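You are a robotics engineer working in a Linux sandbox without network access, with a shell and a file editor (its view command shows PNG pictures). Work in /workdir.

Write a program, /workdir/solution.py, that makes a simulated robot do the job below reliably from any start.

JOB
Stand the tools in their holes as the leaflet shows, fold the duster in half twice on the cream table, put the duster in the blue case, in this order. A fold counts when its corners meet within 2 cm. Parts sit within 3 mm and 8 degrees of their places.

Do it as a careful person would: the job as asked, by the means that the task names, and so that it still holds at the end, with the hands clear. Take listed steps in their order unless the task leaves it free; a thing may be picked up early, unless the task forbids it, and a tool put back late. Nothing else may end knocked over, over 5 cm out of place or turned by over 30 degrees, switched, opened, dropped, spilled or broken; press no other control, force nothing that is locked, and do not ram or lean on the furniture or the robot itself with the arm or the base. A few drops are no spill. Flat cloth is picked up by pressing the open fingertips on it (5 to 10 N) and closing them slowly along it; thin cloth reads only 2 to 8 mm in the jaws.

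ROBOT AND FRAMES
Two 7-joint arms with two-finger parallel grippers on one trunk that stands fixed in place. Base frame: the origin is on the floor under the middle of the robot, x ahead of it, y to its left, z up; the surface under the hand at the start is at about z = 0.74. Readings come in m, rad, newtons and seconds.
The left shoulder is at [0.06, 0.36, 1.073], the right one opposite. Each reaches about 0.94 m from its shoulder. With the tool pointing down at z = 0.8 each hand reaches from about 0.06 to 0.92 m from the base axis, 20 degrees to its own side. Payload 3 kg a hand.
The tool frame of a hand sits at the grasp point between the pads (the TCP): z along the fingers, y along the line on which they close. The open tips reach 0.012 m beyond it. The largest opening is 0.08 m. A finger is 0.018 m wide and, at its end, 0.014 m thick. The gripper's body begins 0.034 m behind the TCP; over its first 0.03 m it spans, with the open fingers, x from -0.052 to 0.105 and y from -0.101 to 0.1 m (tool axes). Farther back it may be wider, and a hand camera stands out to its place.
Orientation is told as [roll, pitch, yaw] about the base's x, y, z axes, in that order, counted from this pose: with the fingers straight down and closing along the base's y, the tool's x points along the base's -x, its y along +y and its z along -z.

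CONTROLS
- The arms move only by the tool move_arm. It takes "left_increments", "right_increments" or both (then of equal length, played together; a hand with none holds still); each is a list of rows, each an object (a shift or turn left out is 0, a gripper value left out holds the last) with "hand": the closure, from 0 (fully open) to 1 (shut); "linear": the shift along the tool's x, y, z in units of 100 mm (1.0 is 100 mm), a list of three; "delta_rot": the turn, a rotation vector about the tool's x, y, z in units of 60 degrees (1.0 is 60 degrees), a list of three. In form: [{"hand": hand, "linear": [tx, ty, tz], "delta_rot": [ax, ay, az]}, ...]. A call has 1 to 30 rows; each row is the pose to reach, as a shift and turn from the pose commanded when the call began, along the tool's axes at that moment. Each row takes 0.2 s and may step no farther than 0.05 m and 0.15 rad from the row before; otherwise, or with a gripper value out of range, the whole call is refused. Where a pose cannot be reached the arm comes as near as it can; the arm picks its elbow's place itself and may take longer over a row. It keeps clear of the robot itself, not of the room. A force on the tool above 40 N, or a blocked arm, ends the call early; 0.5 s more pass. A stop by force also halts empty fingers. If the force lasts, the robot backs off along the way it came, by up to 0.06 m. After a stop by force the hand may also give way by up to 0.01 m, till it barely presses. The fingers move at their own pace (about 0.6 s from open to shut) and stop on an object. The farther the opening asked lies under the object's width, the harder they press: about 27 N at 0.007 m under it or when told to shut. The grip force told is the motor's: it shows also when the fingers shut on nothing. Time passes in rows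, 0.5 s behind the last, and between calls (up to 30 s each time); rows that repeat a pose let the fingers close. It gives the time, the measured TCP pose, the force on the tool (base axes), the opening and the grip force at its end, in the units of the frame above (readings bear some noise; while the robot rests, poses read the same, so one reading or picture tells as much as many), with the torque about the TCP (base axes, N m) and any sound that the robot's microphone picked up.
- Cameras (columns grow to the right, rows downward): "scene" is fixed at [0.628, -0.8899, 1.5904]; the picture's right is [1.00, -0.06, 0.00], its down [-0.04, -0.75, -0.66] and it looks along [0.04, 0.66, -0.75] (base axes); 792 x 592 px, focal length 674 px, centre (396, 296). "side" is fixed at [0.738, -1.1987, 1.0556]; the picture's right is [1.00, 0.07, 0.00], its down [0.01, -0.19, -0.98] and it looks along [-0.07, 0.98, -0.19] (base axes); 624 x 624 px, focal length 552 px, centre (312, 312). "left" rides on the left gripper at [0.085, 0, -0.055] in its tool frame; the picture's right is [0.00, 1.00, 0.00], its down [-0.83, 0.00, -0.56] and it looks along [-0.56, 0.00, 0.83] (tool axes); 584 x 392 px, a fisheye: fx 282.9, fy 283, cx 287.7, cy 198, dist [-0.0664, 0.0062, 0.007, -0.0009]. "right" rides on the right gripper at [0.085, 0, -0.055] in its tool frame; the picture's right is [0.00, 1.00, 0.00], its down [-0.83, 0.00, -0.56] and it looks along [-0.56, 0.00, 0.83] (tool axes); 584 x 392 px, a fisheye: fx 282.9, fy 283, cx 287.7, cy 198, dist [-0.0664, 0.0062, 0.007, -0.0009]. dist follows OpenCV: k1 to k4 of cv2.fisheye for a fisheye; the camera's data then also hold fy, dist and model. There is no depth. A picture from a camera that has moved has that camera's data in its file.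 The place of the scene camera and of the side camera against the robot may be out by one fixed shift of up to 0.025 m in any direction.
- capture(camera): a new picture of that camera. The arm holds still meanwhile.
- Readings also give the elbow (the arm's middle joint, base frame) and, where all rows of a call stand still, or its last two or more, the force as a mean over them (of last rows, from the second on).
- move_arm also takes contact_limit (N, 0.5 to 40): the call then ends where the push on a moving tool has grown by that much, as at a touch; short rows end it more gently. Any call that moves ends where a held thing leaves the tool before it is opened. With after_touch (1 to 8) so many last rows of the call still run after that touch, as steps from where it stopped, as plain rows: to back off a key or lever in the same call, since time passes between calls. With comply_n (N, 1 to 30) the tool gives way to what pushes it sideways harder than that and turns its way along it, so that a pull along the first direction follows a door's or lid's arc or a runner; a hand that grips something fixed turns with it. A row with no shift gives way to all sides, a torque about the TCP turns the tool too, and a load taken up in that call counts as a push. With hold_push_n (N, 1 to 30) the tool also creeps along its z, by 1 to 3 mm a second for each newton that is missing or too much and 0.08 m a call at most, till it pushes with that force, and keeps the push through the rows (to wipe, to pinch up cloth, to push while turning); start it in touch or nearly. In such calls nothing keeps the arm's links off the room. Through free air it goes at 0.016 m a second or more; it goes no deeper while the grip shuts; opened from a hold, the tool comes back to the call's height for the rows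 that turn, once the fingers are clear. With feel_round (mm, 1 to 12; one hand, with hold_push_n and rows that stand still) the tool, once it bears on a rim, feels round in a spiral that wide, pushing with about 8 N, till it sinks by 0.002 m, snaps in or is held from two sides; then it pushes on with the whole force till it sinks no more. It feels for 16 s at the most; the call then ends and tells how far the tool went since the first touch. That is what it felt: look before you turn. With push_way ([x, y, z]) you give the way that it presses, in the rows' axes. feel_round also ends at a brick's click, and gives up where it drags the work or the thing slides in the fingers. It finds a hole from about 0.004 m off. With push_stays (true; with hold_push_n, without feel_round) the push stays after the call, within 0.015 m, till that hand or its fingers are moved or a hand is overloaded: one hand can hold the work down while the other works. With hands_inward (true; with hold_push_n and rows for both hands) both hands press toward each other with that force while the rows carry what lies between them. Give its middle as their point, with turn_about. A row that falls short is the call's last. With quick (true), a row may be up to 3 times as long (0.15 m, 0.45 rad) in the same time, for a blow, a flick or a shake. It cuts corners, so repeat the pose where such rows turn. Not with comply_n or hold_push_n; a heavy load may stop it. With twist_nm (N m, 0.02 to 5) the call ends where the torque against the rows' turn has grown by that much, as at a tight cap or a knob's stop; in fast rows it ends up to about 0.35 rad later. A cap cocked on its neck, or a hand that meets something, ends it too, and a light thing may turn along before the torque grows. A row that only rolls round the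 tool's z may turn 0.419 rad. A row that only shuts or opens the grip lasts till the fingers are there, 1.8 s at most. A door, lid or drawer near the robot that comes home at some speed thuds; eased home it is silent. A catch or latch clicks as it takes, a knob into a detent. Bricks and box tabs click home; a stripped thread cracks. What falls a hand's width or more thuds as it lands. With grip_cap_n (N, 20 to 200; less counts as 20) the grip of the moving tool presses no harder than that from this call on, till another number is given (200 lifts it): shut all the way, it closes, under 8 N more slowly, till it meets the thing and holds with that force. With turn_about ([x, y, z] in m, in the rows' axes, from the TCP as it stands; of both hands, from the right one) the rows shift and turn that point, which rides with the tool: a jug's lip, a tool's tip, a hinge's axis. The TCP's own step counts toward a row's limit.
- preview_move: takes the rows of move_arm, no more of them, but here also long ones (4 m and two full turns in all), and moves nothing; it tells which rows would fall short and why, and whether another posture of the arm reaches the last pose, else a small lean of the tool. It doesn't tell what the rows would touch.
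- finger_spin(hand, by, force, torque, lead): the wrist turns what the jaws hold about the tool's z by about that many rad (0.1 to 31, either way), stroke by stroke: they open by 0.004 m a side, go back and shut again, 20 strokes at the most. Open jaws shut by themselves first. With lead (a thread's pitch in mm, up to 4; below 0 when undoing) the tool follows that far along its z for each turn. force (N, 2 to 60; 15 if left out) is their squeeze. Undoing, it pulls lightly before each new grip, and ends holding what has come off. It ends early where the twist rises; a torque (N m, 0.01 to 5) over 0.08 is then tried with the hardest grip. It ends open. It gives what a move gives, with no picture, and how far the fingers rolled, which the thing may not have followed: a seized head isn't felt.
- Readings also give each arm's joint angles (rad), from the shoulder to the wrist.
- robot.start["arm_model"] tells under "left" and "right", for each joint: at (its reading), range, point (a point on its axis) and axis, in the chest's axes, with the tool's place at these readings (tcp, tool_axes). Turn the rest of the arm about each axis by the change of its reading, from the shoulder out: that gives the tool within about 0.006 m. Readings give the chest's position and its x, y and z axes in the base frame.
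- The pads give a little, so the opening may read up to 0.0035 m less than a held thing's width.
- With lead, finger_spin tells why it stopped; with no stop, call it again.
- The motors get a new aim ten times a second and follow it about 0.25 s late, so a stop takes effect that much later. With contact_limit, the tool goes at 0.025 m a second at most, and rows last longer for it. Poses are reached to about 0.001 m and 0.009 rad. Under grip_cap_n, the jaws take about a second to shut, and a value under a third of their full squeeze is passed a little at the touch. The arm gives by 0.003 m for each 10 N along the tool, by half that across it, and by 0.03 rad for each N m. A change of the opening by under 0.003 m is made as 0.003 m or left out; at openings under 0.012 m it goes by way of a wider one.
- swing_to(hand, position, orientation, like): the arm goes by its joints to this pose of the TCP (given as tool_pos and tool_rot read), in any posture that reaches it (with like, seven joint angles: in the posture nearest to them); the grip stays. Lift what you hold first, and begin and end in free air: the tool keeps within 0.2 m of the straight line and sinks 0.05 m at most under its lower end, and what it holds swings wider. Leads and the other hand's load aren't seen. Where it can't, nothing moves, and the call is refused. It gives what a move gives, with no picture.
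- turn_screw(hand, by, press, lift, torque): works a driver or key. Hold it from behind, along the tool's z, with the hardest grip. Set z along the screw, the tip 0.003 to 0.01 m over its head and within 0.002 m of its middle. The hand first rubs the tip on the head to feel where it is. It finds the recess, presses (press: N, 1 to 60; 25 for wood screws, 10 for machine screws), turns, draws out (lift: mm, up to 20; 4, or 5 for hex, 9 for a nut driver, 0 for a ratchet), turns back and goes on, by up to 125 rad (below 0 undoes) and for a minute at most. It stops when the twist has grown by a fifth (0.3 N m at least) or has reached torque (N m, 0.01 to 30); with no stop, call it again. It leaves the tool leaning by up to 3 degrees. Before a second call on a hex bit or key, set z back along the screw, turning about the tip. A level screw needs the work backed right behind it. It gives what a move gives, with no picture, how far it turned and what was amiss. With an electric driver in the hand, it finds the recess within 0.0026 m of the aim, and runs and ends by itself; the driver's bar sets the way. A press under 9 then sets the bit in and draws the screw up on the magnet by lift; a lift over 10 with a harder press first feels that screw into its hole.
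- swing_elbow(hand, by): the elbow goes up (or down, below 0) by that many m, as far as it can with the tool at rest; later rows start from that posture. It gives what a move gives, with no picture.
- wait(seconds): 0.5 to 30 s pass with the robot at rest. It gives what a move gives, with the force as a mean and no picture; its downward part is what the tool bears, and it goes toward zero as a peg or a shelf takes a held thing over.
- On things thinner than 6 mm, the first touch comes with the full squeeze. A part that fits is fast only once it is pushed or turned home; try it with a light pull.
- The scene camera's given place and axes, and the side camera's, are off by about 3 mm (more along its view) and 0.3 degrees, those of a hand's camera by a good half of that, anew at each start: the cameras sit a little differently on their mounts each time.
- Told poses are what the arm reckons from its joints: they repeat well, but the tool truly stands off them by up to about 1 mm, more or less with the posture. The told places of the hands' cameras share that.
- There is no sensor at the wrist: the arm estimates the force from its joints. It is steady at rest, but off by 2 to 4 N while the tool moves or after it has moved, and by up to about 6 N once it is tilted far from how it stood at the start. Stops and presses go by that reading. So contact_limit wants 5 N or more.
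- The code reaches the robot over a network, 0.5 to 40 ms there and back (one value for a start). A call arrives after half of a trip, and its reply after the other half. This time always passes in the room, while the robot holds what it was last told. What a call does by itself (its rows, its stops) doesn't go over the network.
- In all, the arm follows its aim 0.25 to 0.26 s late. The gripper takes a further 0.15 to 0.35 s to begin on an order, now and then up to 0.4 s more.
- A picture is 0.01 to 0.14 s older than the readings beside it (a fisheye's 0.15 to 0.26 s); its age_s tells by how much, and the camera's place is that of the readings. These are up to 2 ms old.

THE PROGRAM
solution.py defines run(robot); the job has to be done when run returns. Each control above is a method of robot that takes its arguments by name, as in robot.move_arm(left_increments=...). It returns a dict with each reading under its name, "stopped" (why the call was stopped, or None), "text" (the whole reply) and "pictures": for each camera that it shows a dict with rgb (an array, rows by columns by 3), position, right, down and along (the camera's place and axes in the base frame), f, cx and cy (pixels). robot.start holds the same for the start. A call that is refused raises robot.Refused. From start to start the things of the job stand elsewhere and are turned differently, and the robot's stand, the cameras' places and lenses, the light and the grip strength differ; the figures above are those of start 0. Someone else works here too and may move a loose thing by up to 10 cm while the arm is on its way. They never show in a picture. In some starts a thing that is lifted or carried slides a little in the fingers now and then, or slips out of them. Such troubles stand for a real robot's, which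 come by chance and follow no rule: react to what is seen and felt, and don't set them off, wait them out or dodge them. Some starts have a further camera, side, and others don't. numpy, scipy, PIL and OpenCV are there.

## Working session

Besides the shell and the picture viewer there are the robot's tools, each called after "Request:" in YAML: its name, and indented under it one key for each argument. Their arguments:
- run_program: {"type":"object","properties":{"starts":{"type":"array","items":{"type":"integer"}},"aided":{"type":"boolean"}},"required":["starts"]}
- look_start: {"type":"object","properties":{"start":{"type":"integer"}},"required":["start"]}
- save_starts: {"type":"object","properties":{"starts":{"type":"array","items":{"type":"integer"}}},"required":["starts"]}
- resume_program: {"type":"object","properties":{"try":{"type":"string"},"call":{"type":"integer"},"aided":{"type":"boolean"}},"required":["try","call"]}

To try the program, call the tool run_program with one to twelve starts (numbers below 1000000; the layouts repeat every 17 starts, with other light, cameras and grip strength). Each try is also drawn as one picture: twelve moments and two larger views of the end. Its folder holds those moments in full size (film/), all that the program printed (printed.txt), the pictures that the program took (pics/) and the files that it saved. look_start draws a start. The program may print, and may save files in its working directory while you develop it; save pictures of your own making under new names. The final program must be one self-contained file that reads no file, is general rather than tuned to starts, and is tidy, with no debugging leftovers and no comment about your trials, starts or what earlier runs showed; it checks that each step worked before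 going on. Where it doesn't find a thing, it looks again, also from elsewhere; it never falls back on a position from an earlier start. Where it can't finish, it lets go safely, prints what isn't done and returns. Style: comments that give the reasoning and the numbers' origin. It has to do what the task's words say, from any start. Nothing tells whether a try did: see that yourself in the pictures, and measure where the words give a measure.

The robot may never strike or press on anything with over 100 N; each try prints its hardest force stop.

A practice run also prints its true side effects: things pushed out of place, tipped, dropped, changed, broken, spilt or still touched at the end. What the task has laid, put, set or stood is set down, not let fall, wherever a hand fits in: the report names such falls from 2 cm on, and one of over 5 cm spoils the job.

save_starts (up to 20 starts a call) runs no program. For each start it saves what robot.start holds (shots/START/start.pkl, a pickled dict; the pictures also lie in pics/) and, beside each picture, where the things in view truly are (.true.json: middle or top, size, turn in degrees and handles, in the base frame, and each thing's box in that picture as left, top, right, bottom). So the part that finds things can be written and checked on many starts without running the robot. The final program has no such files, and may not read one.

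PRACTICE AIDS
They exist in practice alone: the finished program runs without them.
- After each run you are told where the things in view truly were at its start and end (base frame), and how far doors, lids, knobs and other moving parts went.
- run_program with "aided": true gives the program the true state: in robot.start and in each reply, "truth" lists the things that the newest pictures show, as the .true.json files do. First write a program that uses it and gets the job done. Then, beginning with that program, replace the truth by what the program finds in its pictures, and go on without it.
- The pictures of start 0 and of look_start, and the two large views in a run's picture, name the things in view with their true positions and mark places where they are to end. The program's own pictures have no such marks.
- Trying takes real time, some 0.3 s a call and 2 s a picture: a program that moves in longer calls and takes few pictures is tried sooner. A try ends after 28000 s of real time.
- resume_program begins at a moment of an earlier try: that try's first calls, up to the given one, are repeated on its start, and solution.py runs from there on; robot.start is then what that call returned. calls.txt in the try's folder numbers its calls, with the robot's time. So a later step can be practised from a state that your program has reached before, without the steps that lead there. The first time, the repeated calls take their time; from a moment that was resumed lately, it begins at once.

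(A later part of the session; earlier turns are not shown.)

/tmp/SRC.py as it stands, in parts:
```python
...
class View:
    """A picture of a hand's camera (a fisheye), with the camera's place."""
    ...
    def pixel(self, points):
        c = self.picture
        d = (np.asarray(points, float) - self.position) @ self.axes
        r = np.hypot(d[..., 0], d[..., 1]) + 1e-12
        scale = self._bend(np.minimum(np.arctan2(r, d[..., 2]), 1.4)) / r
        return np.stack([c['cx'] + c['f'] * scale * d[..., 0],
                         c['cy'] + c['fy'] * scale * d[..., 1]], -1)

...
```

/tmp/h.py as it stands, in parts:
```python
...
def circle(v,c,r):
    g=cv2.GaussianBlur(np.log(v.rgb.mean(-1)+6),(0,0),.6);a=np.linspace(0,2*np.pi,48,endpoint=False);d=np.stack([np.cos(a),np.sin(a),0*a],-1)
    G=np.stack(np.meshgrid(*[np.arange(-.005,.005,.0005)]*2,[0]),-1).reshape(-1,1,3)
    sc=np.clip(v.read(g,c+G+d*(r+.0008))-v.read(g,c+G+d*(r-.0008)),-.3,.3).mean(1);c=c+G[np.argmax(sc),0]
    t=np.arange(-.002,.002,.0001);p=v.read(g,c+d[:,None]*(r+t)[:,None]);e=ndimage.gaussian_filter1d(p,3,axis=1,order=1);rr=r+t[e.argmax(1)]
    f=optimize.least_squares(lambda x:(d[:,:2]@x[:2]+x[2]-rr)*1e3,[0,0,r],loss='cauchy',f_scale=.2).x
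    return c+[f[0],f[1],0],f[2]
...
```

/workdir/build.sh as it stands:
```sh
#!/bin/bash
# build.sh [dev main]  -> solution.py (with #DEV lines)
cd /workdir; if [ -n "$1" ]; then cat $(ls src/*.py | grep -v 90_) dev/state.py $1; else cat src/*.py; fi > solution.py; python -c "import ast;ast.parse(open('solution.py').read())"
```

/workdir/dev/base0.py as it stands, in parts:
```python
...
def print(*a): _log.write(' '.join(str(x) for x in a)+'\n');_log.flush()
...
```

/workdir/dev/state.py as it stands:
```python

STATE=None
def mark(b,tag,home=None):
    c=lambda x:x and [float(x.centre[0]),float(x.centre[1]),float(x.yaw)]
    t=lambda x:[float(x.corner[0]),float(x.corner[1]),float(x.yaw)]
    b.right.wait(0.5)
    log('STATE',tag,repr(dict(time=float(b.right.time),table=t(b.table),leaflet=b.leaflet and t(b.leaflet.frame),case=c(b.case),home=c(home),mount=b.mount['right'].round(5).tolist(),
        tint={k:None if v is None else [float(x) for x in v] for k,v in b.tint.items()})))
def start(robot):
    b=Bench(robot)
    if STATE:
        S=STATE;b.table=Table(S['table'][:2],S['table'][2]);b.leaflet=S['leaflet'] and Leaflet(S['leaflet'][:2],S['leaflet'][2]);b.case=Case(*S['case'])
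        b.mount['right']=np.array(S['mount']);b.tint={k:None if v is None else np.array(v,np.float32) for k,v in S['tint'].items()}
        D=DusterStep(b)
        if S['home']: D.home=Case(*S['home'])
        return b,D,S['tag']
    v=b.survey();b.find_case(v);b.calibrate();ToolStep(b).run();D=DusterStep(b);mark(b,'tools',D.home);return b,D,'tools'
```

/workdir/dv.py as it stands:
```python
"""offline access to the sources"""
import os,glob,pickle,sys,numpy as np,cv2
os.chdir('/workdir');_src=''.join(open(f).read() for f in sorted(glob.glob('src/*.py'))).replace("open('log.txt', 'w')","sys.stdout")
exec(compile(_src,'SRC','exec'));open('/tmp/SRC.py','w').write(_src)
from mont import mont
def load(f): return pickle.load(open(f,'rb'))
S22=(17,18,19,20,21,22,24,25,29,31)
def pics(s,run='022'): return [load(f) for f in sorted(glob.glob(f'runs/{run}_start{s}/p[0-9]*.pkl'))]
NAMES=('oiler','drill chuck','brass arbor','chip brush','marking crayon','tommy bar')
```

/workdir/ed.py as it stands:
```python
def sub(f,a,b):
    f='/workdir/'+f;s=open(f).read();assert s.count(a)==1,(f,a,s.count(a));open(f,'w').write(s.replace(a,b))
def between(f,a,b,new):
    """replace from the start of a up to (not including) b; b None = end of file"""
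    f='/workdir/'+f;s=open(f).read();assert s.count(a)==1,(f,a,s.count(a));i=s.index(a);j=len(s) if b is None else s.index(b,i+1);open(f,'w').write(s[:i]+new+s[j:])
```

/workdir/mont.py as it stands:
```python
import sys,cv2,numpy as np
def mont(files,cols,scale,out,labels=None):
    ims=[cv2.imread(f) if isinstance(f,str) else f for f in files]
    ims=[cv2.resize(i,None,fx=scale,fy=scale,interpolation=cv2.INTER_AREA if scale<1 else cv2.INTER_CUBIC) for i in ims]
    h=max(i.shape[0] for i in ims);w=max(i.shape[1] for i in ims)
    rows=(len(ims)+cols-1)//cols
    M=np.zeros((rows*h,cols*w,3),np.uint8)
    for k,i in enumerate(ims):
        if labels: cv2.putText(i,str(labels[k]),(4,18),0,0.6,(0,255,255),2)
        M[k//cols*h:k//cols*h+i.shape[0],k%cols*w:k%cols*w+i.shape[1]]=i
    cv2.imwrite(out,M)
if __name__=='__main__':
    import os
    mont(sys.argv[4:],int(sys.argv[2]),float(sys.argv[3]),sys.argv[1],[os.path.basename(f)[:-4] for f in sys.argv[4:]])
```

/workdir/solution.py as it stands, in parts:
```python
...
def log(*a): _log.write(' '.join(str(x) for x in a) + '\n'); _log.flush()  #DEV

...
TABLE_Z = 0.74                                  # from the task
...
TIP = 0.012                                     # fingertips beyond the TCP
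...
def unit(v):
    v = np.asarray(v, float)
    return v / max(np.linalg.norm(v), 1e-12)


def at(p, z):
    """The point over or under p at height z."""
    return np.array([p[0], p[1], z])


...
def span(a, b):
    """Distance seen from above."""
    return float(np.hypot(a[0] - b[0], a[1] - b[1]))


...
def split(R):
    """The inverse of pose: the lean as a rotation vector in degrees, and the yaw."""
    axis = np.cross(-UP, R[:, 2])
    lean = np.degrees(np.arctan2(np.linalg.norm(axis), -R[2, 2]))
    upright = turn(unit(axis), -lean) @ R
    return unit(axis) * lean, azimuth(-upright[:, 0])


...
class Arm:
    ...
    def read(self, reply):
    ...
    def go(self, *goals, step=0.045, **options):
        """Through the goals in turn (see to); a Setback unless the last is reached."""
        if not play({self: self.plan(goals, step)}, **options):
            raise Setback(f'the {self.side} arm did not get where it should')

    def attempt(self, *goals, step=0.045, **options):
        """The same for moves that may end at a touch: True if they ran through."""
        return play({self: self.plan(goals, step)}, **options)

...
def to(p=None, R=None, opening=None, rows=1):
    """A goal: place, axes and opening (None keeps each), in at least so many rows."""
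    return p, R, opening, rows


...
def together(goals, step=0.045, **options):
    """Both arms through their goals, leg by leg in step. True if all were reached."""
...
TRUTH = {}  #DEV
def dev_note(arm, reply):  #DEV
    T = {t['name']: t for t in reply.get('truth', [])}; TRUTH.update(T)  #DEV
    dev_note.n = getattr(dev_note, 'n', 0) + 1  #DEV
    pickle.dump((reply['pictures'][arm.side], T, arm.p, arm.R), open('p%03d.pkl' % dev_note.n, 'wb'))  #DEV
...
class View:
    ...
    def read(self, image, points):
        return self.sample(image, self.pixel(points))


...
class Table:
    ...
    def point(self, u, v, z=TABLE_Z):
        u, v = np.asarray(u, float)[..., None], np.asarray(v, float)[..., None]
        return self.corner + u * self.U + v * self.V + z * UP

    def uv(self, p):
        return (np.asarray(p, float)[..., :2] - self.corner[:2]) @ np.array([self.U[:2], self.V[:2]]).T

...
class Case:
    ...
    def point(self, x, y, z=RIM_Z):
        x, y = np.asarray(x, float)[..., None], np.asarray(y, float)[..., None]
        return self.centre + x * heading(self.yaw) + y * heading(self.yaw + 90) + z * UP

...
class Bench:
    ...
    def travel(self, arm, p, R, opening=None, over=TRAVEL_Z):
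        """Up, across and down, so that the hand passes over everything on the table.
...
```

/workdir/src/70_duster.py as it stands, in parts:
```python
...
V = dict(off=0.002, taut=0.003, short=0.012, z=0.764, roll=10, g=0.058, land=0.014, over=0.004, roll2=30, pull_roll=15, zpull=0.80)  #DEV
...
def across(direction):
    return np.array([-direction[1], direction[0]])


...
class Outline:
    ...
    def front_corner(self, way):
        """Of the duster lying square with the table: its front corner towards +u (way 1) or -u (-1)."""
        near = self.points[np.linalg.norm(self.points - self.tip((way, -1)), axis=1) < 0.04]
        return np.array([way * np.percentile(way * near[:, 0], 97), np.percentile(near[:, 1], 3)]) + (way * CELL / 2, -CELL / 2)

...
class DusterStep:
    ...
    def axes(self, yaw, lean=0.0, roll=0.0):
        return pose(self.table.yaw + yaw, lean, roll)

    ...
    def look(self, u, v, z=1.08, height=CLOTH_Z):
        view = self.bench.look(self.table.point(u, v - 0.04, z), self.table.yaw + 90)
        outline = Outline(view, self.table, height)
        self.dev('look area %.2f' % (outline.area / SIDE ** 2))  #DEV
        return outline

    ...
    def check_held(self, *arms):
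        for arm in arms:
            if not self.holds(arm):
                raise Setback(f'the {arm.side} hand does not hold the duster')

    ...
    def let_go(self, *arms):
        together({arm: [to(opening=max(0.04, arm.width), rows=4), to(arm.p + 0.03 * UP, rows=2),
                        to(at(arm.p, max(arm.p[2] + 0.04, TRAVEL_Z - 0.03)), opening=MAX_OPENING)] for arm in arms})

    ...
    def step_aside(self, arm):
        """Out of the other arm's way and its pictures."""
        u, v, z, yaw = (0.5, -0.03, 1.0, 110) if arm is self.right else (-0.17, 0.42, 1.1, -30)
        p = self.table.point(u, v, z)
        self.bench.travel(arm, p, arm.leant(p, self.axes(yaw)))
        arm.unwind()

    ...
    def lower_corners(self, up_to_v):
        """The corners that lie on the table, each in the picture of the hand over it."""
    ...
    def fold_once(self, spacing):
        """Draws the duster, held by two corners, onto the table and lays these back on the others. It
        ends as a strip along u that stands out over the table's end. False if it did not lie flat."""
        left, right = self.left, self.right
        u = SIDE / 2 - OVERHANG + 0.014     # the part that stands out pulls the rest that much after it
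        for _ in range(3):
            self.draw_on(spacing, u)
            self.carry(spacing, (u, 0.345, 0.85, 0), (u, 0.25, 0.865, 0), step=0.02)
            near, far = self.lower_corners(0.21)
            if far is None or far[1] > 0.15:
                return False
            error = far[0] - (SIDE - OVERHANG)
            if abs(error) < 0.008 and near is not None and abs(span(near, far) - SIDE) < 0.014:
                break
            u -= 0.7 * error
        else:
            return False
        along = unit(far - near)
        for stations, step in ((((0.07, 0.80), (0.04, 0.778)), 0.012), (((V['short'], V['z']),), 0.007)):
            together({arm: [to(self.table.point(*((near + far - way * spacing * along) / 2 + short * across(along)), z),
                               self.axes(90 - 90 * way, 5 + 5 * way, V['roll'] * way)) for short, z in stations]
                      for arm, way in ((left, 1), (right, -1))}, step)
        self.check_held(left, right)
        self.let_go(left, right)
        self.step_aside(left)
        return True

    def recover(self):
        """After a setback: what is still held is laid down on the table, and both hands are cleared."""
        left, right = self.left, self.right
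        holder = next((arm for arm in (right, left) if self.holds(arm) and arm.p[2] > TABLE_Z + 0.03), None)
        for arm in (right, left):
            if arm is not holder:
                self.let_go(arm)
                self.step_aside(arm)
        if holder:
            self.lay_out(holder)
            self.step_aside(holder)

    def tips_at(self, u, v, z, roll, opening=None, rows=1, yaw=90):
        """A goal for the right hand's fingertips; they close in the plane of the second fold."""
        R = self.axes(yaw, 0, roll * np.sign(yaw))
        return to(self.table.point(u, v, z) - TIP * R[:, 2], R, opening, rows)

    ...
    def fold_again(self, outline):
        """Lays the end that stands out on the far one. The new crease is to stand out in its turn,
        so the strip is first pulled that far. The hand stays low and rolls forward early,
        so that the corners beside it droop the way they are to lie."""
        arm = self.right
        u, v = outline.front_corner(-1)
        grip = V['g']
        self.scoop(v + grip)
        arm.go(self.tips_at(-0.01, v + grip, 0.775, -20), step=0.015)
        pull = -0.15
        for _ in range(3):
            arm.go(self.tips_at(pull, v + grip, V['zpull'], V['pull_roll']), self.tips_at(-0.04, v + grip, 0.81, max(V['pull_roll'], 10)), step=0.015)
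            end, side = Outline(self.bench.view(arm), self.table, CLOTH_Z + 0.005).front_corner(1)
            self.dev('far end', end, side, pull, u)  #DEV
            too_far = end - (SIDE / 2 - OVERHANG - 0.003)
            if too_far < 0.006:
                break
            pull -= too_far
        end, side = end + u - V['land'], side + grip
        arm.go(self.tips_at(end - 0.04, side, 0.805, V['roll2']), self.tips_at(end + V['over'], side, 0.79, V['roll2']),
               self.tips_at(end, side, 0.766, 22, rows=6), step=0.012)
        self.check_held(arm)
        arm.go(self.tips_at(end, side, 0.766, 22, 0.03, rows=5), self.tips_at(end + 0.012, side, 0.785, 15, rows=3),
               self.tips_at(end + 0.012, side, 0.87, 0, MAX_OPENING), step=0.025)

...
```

View /workdir/v/a.png

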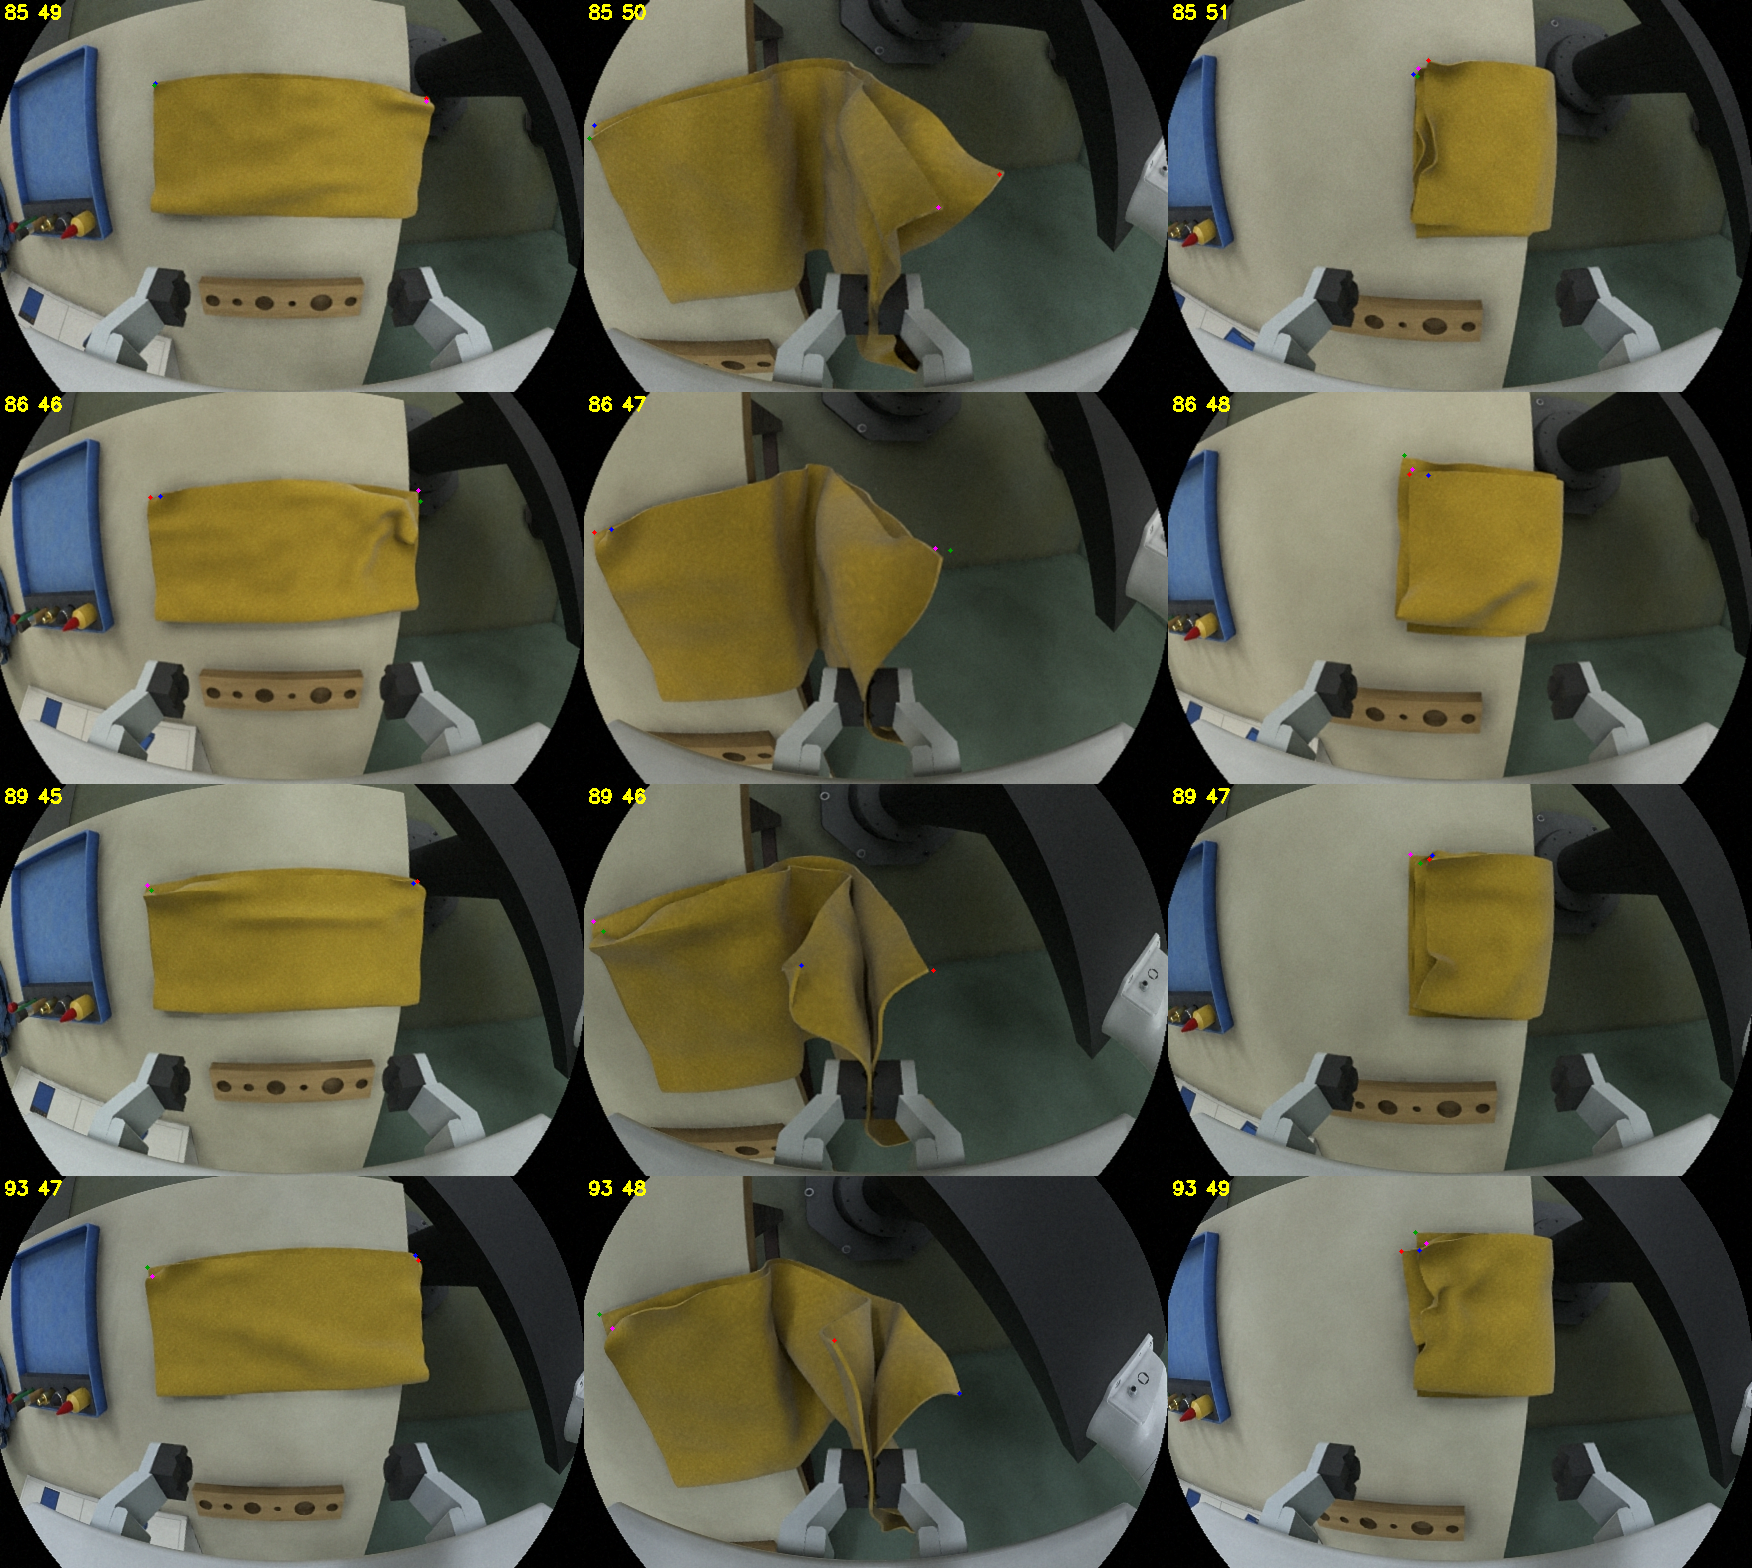

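```bash
cd /workdir; cat > /tmp/a.py <<'E'
from dv import *
ims=[];lab=[]
for s,ns in ((86,(48,49,50,51)),(89,(47,48,49,50)),(92,(67,68,69,70)),(85,(51,52,53,54))):
    for n in ns:
        pic,T,p,R=load(f'runs/044_start{s}/p{n:03d}.pkl');v=View(pic,0.08);im=pic['rgb'][...,::-1].copy()
        C=v.pixel(np.array(T['duster']['own_corners']));m=v.pixel(T['duster']['centre']);h=int(max(abs(C-m).max()*1.25,60));k=220/h
        M=np.array([[k,0,220-k*m[0]],[0,k,220-k*m[1]]]);im=cv2.warpAffine(im,M,(440,440),flags=cv2.INTER_CUBIC)
        for j,c in enumerate(C):
            cv2.circle(im,tuple(int(x) for x in M@np.r_[c,1]),2,[(0,0,255),(255,0,0),(0,160,0),(255,0,255)][j],-1)
        ims.append(im);lab.append(f'{s} {n}')
mont(ims,4,1,'v/a.png',lab)
E
python - < /tmp/a.py; ls runs/044_start86 runs/044_start86/film | head -100 | tr '\n' ' '
```

```text
runs/044_start86: calls.txt film film.png log.txt p001.pkl p002.pkl p003.pkl p004.pkl p005.pkl p006.pkl p007.pkl p008.pkl p009.pkl p010.pkl p011.pkl p012.pkl p013.pkl p014.pkl p015.pkl p016.pkl p017.pkl p018.pkl p019.pkl p020.pkl p021.pkl p022.pkl p023.pkl p024.pkl p025.pkl p026.pkl p027.pkl p028.pkl p029.pkl p030.pkl p031.pkl p032.pkl p033.pkl p034.pkl p035.pkl p036.pkl p037.pkl p038.pkl p039.pkl p040.pkl p041.pkl p042.pkl p043.pkl p044.pkl p045.pkl p046.pkl p047.pkl p048.pkl p049.pkl p050.pkl p051.pkl p052.pkl p053.pkl pics printed.txt solution.py  runs/044_start86/film: 00_0s.png 01_24s.png 02_61s.png 03_91s.png 04_118s.png 05_177s.png 06_221s.png 07_317s.png 08_397s.png 09_497s.png 10_695s.png 11_736s.png 
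```

View /workdir/v/a.png

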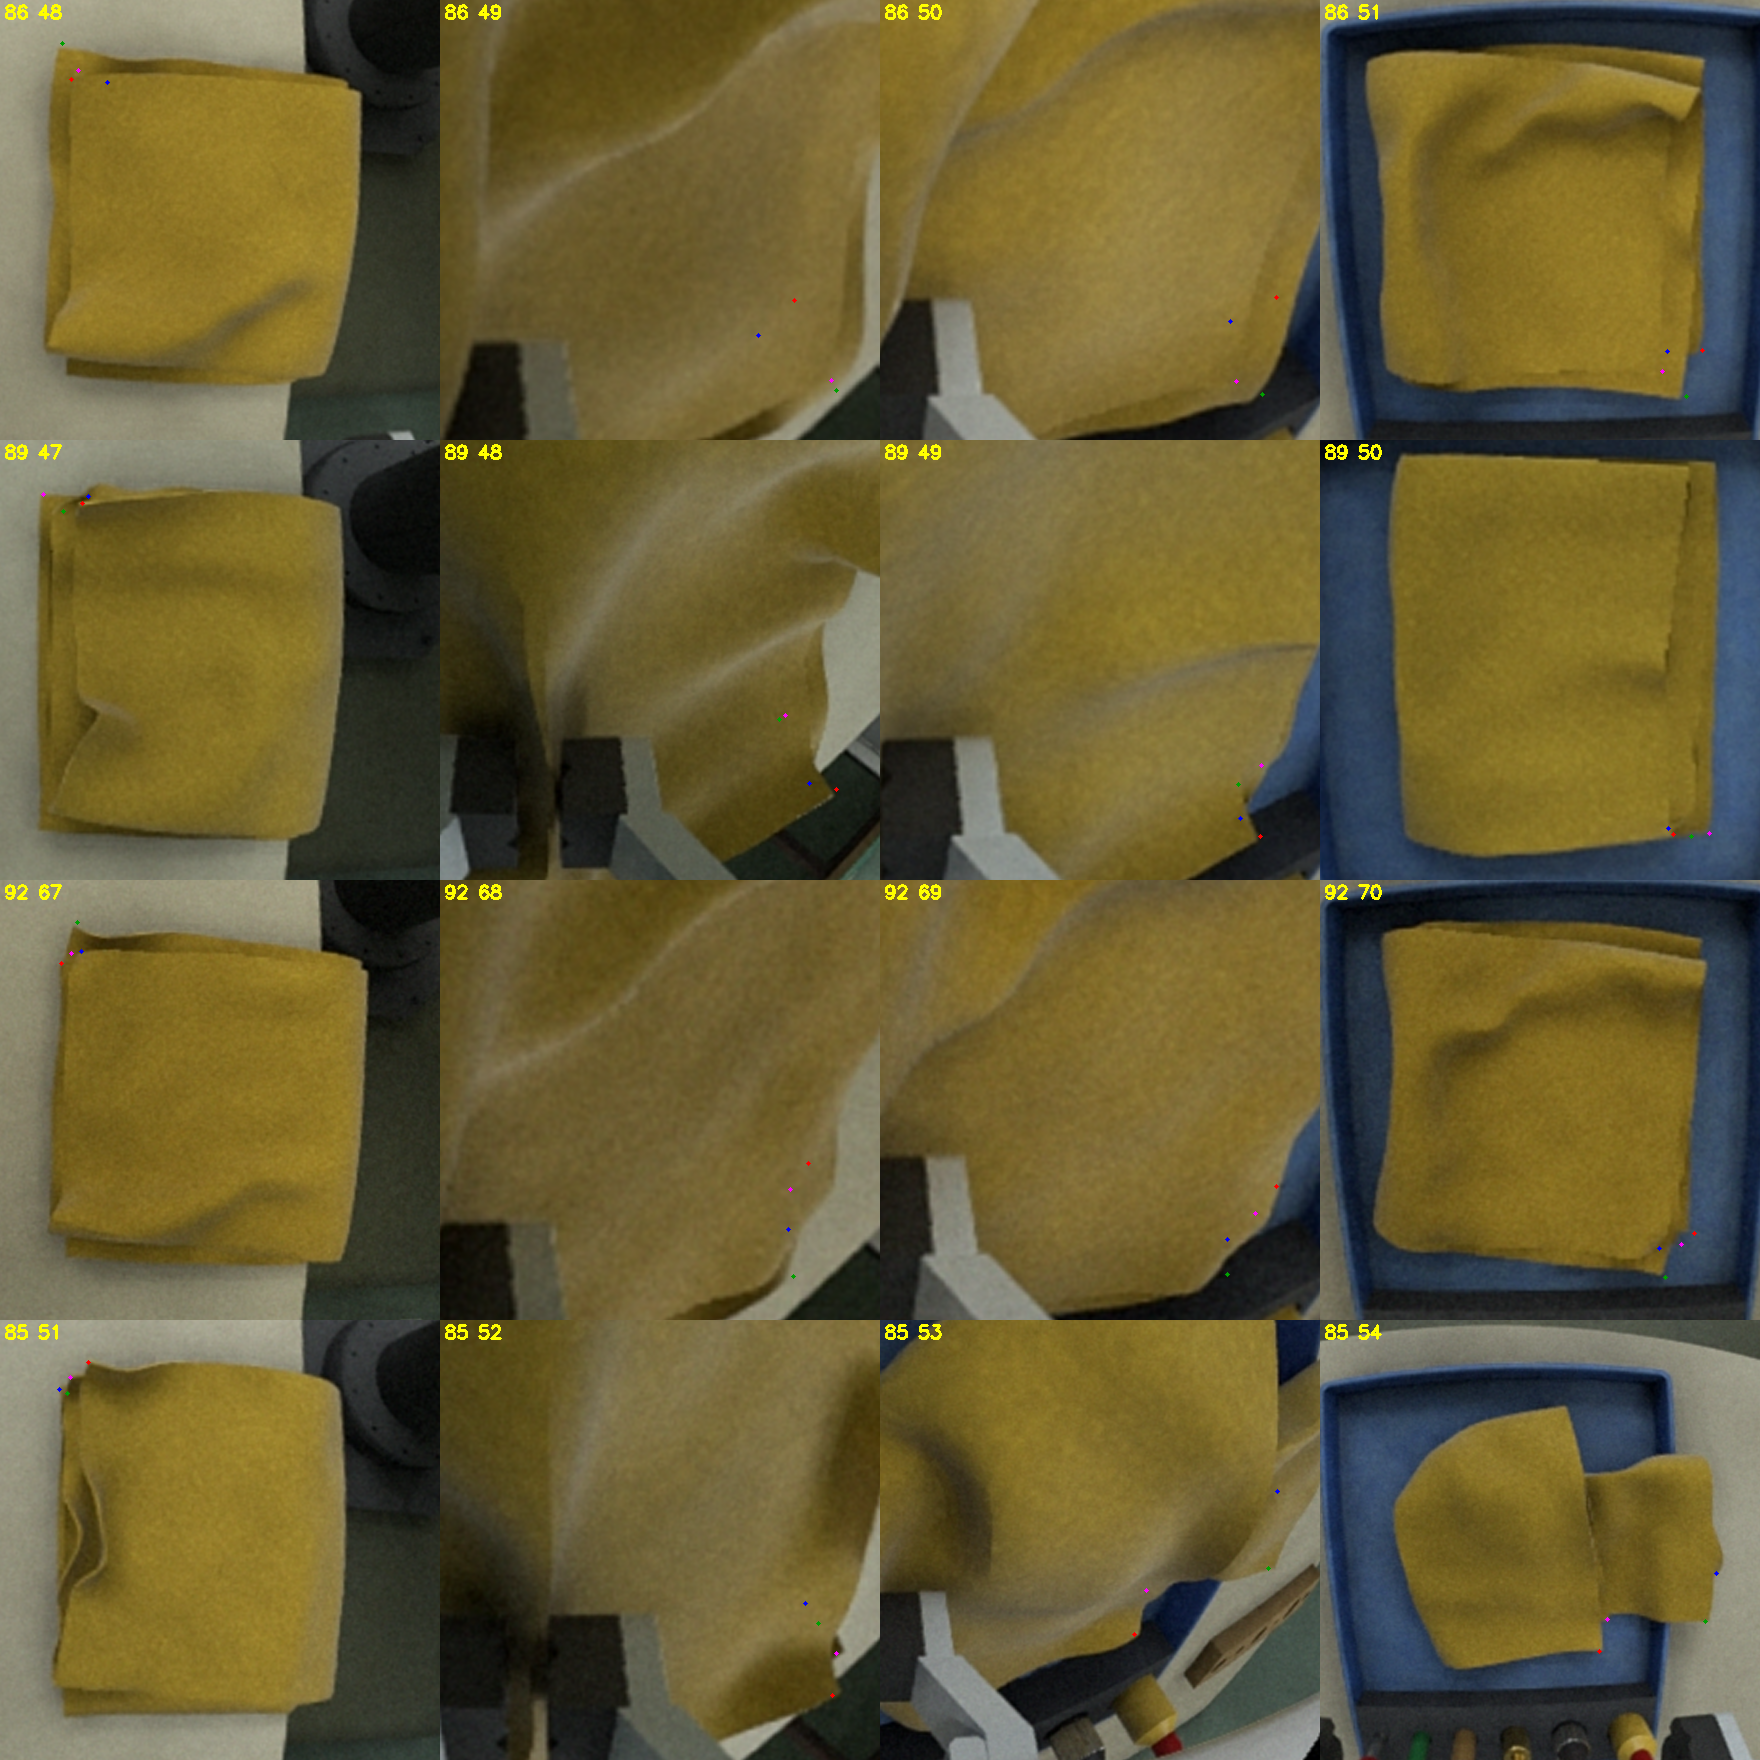

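```bash
cd /workdir
for s in 86:625 92:589 89:682; do awk -v t=${s#*:} '{x=$0; if (match($0,/[0-9]+\.[0-9]+/)) {v=substr($0,RSTART,RLENGTH)+0; if (v>t-4 && v<t+3) print substr($0,1,110)}}' runs/044_start${s%:*}/calls.txt; echo; done; head -3 runs/044_start86/calls.txt | cut -c1-200
```

```text
294 623.1 s move_arm
295 624.1 s wait
296 624.1 s capture
297 625.1 s wait
298 625.2 s capture

301 587.3 s move_arm
302 588.3 s wait
303 588.3 s capture
304 589.3 s wait
305 589.3 s capture

306 680.4 s move_arm
307 681.4 s wait
308 681.4 s capture
309 682.5 s wait
310 682.5 s capture

1 1.9 s move_arm
2 4.1 s move_arm
3 5.1 s wait
```

```bash
cd /workdir; cat > dev/lib.py <<'E'
def corners(D):
    C=np.array(TRUTH['duster']['own_corners']);return np.c_[D.table.uv(C),C[:,2]-TABLE_Z]
def result(D,tag,o=None):
    C=corners(D)*1000;d=np.linalg.norm(C[:,None]-C,axis=2);k=np.lexsort((C[:,2],C[:,0]>C[:,0].mean())) if d.max()>150 else np.argsort(C[:,2])
    box=''
    if o is not None: m,s=o.box();box='box %s %s fill %.2f'%(np.round(m*1000),np.round(s*1000),o.area/s.prod())
    dd=np.sort(d[np.triu_indices(4,1)]).round();xy=np.linalg.norm(C[:,None,:2]-C[:,:2],axis=2).max()
    log('RESULT',tag,'p%d'%dev_note.n,'t %.0f'%D.right.time,np.round(C[k]).astype(int).tolist(),box,'pairs %s'%dd[:2] if d.max()>150 else 'max %.0f xy %.0f'%(dd[-1],xy))
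def side(D,u,v,tag,yaw=90):
    try: D.bench.look(D.table.point(u,v,0.82),D.table.yaw+yaw,25);result(D,tag)
    except Setback as e: log('side',e)
E
cat > rs.py <<'E'
"""rs.py MAIN TAG TRY[:time]...: builds solution.py to resume with the last STATE TAG of each TRY before that time"""
import sys,re,os
main,tag=sys.argv[1:3];states=[]
for a in sys.argv[3:]:
    tr,*t=a.split(':');S=[eval(l.split(' ',2)[2]) for l in open(f'runs/{tr}/log.txt') if l.startswith(f'STATE {tag} ')]
    S=[s for s in S if not t or s['time']<float(t[0])+1][-1];S['tag']=tag;S['time']=float(t[0]) if t else S['time'];states.append(S)
    print(tr,[l[:30].strip() for l in open(f'runs/{tr}/calls.txt') if any(abs(float(x)-S['time'])<0.06 for x in re.findall(r'\d+\.\d+',l[:40]))])
os.system(f'./build.sh "dev/lib.py {main}"');s=open('solution.py').read().replace('STATE=None','STATE='+repr(states));open('solution.py','w').write(s)
E
python - <<'E'
from ed import *
sub('dev/state.py',"S=STATE;","S=min(STATE,key=lambda s:abs(s['time']-robot.start['time']));")
between('src/70_duster.py',"        along = unit(far - near)\n","    def recover",'''        self.lay_back(near, far, spacing)
        return True

    def lay_back(self, near, far, spacing):
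        left, right = self.left, self.right
        along = unit(far - near)
        for stations, step in ((((0.07, 0.80), (0.04, 0.778)), 0.012), (((V['short'], V['z']),), 0.007)):
            together({arm: [to(self.table.point(*((near + far - way * spacing * along) / 2 + short * across(along)), z),
                               self.axes(90 - 90 * way, 5 + 5 * way, V['roll'] * way)) for short, z in stations]
                      for arm, way in ((left, 1), (right, -1))}, step)
        self.check_held(left, right)
        self.let_go(left, right)
        self.step_aside(left)

''')
sub('src/70_duster.py',"pull = -0.15\n","pull = -0.13\n")
E
cat > dev/m11.py <<'E'
def run(robot):
    b,D,tag=start(robot);L,R,tb=D.left,D.right,D.table
    spacing=span(L.p,R.p);near,far=D.lower_corners(0.21);D.lay_back(near,far,spacing)
    o=D.look(0.13,0.18,1.02);result(D,'fold1',o);side(D,0.25,-0.01,'far');side(D,0.03,0.0,'near')
    for way in (1,-1):
        u,v=o.front_corner(way);u-=way*0.012
        u=max(u,0.002)
        b.travel(R,*D.tips_at(u-way*0.02,v+0.08,0.78,0,0.0,yaw=180 if way>0 else 135)[:3])
        Rr=R.R;P=lambda u,v,z:to(tb.point(u,v,z+TIP),Rr)
        R.go(P(u-way*0.02,v+0.08,0.752),P(u-way*0.017,v+0.07,0.746),P(u,v-0.015,0.746),P(u,v-0.02,0.78),step=0.006)
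    R.go(to(at(R.p,0.85),opening=0.08))
    o=D.look(0.13,0.18,1.02);result(D,'ironed',o);side(D,0.25,-0.01,'far');side(D,0.03,0.0,'near')
    D.fold_again(o)
    o=D.look(0.07,0.18,0.98,0.748);result(D,'fold2',o);side(D,0.1,-0.01,'front');side(D,0.24,0.08,'end',160)
    u,v=o.front_corner(1)
    b.travel(R,tb.point(u-0.02,v+0.02,0.80),D.axes(135),0.0);R.attempt(to(at(R.p,0.758),rows=10),to(rows=3));R.go(to(at(R.p,0.80),rows=5),to(at(R.p,0.85),opening=0.08))
    o=D.look(0.07,0.18,0.98,0.748);result(D,'patted',o);side(D,0.1,-0.01,'front')
E
python rs.py dev/m11.py room 044_start86:623.1 044_start92:587.3 044_start89:680.4
```

```text
044_start86 ['294 623.1 s move_arm']
044_start92 ['301 587.3 s move_arm']
044_start89 ['306 680.4 s move_arm']
```

Request:
resume_program:
  try: "044_start86"
  call: 294
  aided: true

```text
start 86: the program ran to its end; ended at 739 s after 61 calls; force stops 1, the hardest at 40 N; side effects: none; picture: runs/045_start86/film.png
truly, at the start (base frame, m): blue case middle [0.568, -0.175, 0.753], turned -147.0 degrees; oiler middle [0.672, 0.031, 0.778], turned 37.0 degrees; drill chuck middle [0.724, -0.018, 0.766], turned 129.0 degrees; brass arbor middle [0.653, 0.096, 0.767], turned 30.0 degrees; chip brush middle [0.583, 0.038, 0.787], turned -45.0 degrees; marking crayon middle [0.677, -0.056, 0.781], turned -45.0 degrees; tommy bar middle [0.631, -0.011, 0.778], turned -45.0 degrees; duster middle [0.742, -0.326, 0.761], its own corners [[0.752, -0.223, 0.741], [0.797, -0.306, 0.741], [0.753, -0.396, 0.789], [0.679, -0.277, 0.75]], 22% lying open; cream table top [0.993, -0.4, 0.74], turned -45.0 degrees; blue case inside top [0.555, -0.155, 0.744], turned -147.0 degrees; tool block middle [0.641, -0.02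, 0.749], turned -45.0 degrees
truly, at the end (base frame, m): blue case middle [0.726, -0.377, 0.753], turned -43.0 degrees; oiler middle [0.735, -0.259, 0.784], turned 131.0 degrees; drill chuck middle [0.763, -0.284, 0.772], turned 62.0 degrees; brass arbor middle [0.786, -0.307, 0.773], turned 165.0 degrees; chip brush middle [0.808, -0.327, 0.787], turned 28.0 degrees; marking crayon middle [0.828, -0.346, 0.781], turned 40.0 degrees; tommy bar middle [0.846, -0.364, 0.778], turned 39.0 degrees; duster middle [0.444, -0.092, 0.749], its own corners [[0.459, -0.187, 0.741], [0.448, -0.179, 0.741], [0.433, -0.204, 0.748], [0.48, -0.15, 0.751]], 28% lying open; cream table top [0.993, -0.4, 0.74], turned -45.0 degrees; blue case inside top [0.71, -0.394, 0.744], turned -43.0 degrees; tool block middle [0.641, -0.02, 0.749], turned -45.0 degrees
```

Request:
resume_program:
  try: "044_start89"
  call: 306
  aided: true

```text
start 89: the program ran to its end; ended at 798 s after 61 calls; force stops 0; side effects: none; picture: runs/046_start89/film.png
truly, at the start (base frame, m): blue case middle [0.447, -0.242, 0.753], turned -46.0 degrees; oiler middle [0.524, -0.049, 0.784], turned -44.0 degrees; drill chuck middle [0.635, -0.088, 0.766], turned 68.0 degrees; brass arbor middle [0.616, -0.138, 0.773], turned -44.0 degrees; chip brush middle [0.499, -0.025, 0.787], turned -44.0 degrees; marking crayon middle [0.595, -0.117, 0.781], turned -44.0 degrees; tommy bar middle [0.548, -0.073, 0.778], turned -44.0 degrees; duster middle [0.62, -0.355, 0.755], its own corners [[0.659, -0.246, 0.741], [0.687, -0.33, 0.741], [0.621, -0.457, 0.741], [0.51, -0.356, 0.741]], 33% lying open; cream table top [0.923, -0.47, 0.74], turned -45.0 degrees; blue case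 inside top [0.43, -0.258, 0.744], turned -46.0 degrees; tool block middle [0.558, -0.082, 0.749], turned -44.0 degrees
truly, at the end (base frame, m): blue case middle [0.654, -0.451, 0.753], turned -44.0 degrees; oiler middle [0.665, -0.333, 0.784], turned -92.0 degrees; drill chuck middle [0.691, -0.357, 0.772], turned -18.0 degrees; brass arbor middle [0.715, -0.381, 0.773], turned -61.0 degrees; chip brush middle [0.736, -0.402, 0.787], turned -12.0 degrees; marking crayon middle [0.756, -0.42, 0.781], turned 10.0 degrees; tommy bar middle [0.775, -0.44, 0.778], turned 65.0 degrees; duster middle [0.39, -0.154, 0.746], its own corners [[0.393, -0.236, 0.756], [0.398, -0.239, 0.757], [0.375, -0.253, 0.741], [0.399, -0.257, 0.741]], 26% lying open; cream table top [0.923, -0.47, 0.74], turned -45.0 degrees; blue case inside top [0.638, -0.468, 0.744], turned -44.0 degrees; tool block middle [0.558, -0.082, 0.749], turned -44.0 degrees
```

```bash
cd /workdir; for r in runs/04[5-6]*; do echo $r; ls -l --time-style=full-iso $r/log.txt $r/p001.pkl | cut -c30-; grep -E 'RESULT|far end|!|side' $r/log.txt | cut -c1-220; done
```

```text
runs/045_start86
76 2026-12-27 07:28:46.196013012 +0000 runs/045_start86/log.txt
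94 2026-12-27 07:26:58.690670785 +0000 runs/045_start86/p001.pkl
RESULT fold1 p3 t 646 [[-11, 112, -3], [-11, 122, -1], [280, 118, 1], [265, 119, 5]] box [134. 182.] [308. 151.] fill 0.91 pairs [10. 15.]
RESULT far p4 t 649 [[-11, 112, -3], [-11, 122, -1], [280, 118, 1], [265, 119, 5]]  pairs [10. 15.]
RESULT near p5 t 653 [[-11, 112, -3], [-11, 122, -1], [280, 118, 1], [265, 119, 5]]  pairs [10. 15.]
RESULT ironed p6 t 678 [[-11, 111, -2], [3, 62, 1], [280, 118, 1], [266, 114, 2]] box [130. 151.] [322. 159.] fill 0.78 pairs [15. 52.]
RESULT far p7 t 681 [[-11, 111, -2], [3, 62, 1], [280, 118, 1], [266, 114, 2]]  pairs [15. 52.]
RESULT near p8 t 685 [[-11, 111, -2], [3, 62, 1], [280, 118, 1], [266, 114, 2]]  pairs [15. 52.]
[700 p9] far end 0.1390000000000002 0.08900000000000015 -0.13 -0.02099999999999996 [[141, 100, 1], [127, 97, 1], [-76, 82, 56], [-40, 111, 75]] w 0.0800 0.0025 elb 1.40 1.33
[704 p10] far end 0.12700000000000014 0.08900000000000015 -0.1435000000000002 -0.02099999999999996 [[127, 98, 1], [114, 95, 1], [-71, 69, 58], [-38, 111, 75]] w 0.0800 0.0025 elb 1.40 1.33
RESULT fold2 p11 t 715 [[127, 98, 1], [115, 95, 1], [121, 69, 11], [115, 140, 12]] box [ 55. 151.] [152. 172.] fill 0.91 max 71 xy 71
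RESULT front p12 t 718 [[127, 98, 1], [115, 95, 1], [121, 69, 11], [115, 140, 12]]  max 71 xy 71
RESULT end p13 t 724 [[127, 98, 1], [115, 95, 1], [121, 69, 11], [115, 140, 12]]  max 71 xy 71
RESULT patted p14 t 736 [[127, 98, 1], [114, 96, 1], [121, 68, 8], [116, 139, 11]] box [ 54. 150.] [154. 174.] fill 0.89 max 72 xy 72
RESULT front p15 t 739 [[127, 98, 1], [114, 96, 1], [121, 68, 8], [116, 139, 11]]  max 72 xy 72
runs/046_start89
09 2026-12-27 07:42:34.316047941 +0000 runs/046_start89/log.txt
94 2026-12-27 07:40:41.580083631 +0000 runs/046_start89/p001.pkl
RESULT fold1 p3 t 703 [[-12, 109, -6], [-3, 113, 2], [282, 112, 1], [274, 112, 10]] box [132. 179.] [312. 151.] fill 0.94 pairs [12. 13.]
RESULT far p4 t 706 [[-12, 109, -6], [-3, 113, 2], [282, 112, 1], [274, 112, 10]]  pairs [12. 13.]
RESULT near p5 t 710 [[-12, 109, -6], [-3, 113, 2], [282, 112, 1], [274, 112, 10]]  pairs [12. 13.]
RESULT ironed p6 t 736 [[-12, 108, -5], [-8, 108, -1], [270, 107, 1], [282, 110, 1]] box [130. 175.] [310. 152.] fill 0.93 pairs [ 6. 13.]
RESULT far p7 t 740 [[-12, 108, -5], [-8, 108, -1], [270, 107, 1], [282, 110, 1]]  pairs [ 6. 13.]
RESULT near p8 t 745 [[-12, 108, -5], [-8, 108, -1], [270, 107, 1], [282, 110, 1]]  pairs [ 6. 13.]
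[759 p9] far end 0.1330000000000002 0.10500000000000022 -0.13 -0.020999999999999946 [[-54, 113, 74], [-20, 112, 67], [132, 101, 1], [145, 109, 1]] w 0.0800 0.0025 elb 1.39 1.38
[763 p10] far end 0.1290000000000002 0.10700000000000019 -0.1375000000000002 -0.020999999999999946 [[-54, 113, 75], [-22, 112, 68], [120, 98, 1], [135, 108, 1]] w 0.0800 0.0025 elb 1.39 1.38
RESULT fold2 p11 t 773 [[135, 108, 1], [121, 98, 1], [111, 117, 23], [112, 127, 39]] box [ 60. 176.] [150. 154.] fill 0.94 max 49 xy 30
RESULT front p12 t 776 [[135, 108, 1], [121, 98, 1], [111, 117, 23], [112, 127, 39]]  max 49 xy 30
RESULT end p13 t 782 [[135, 108, 1], [121, 98, 1], [111, 117, 23], [112, 127, 39]]  max 49 xy 30
RESULT patted p14 t 794 [[135, 107, 1], [115, 93, 1], [115, 117, 16], [121, 119, 17]] box [ 60. 174.] [150. 162.] fill 0.90 max 31 xy 27
RESULT front p15 t 798 [[135, 107, 1], [115, 93, 1], [115, 117, 16], [121, 119, 17]]  max 31 xy 27
```

```bash
cd /workdir; cat > pz.py <<'E'
"""pz.py RUN:n,n,... ...: raw hand pictures with the true corners -> v/a.png"""
from dv import *
ims=[];lab=[]
for a in sys.argv[1:]:
    run,ns=a.split(':');run=glob.glob(f'runs/{run}*')[0]
    for n in ns.split(','):
        pic,T,p,R=load(f'{run}/p{int(n):03d}.pkl');v=View(pic,0.08);im=pic['rgb'][...,::-1].copy()
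        for j,c in enumerate(T.get('duster',{}).get('own_corners',[])): cv2.circle(im,tuple(int(x) for x in v.pixel(c)),1,[(0,0,255),(255,0,0),(0,160,0),(255,0,255)][j],-1)
        ims.append(im[:330]);lab.append(f'{run[5:]} {n}')
mont(ims,3,1,'v/a.png',lab)
E
python pz.py 045:4,5,7,8,12,13 046:4,5,7,8,12,13,11,14,15
```

```text
(no output)
```

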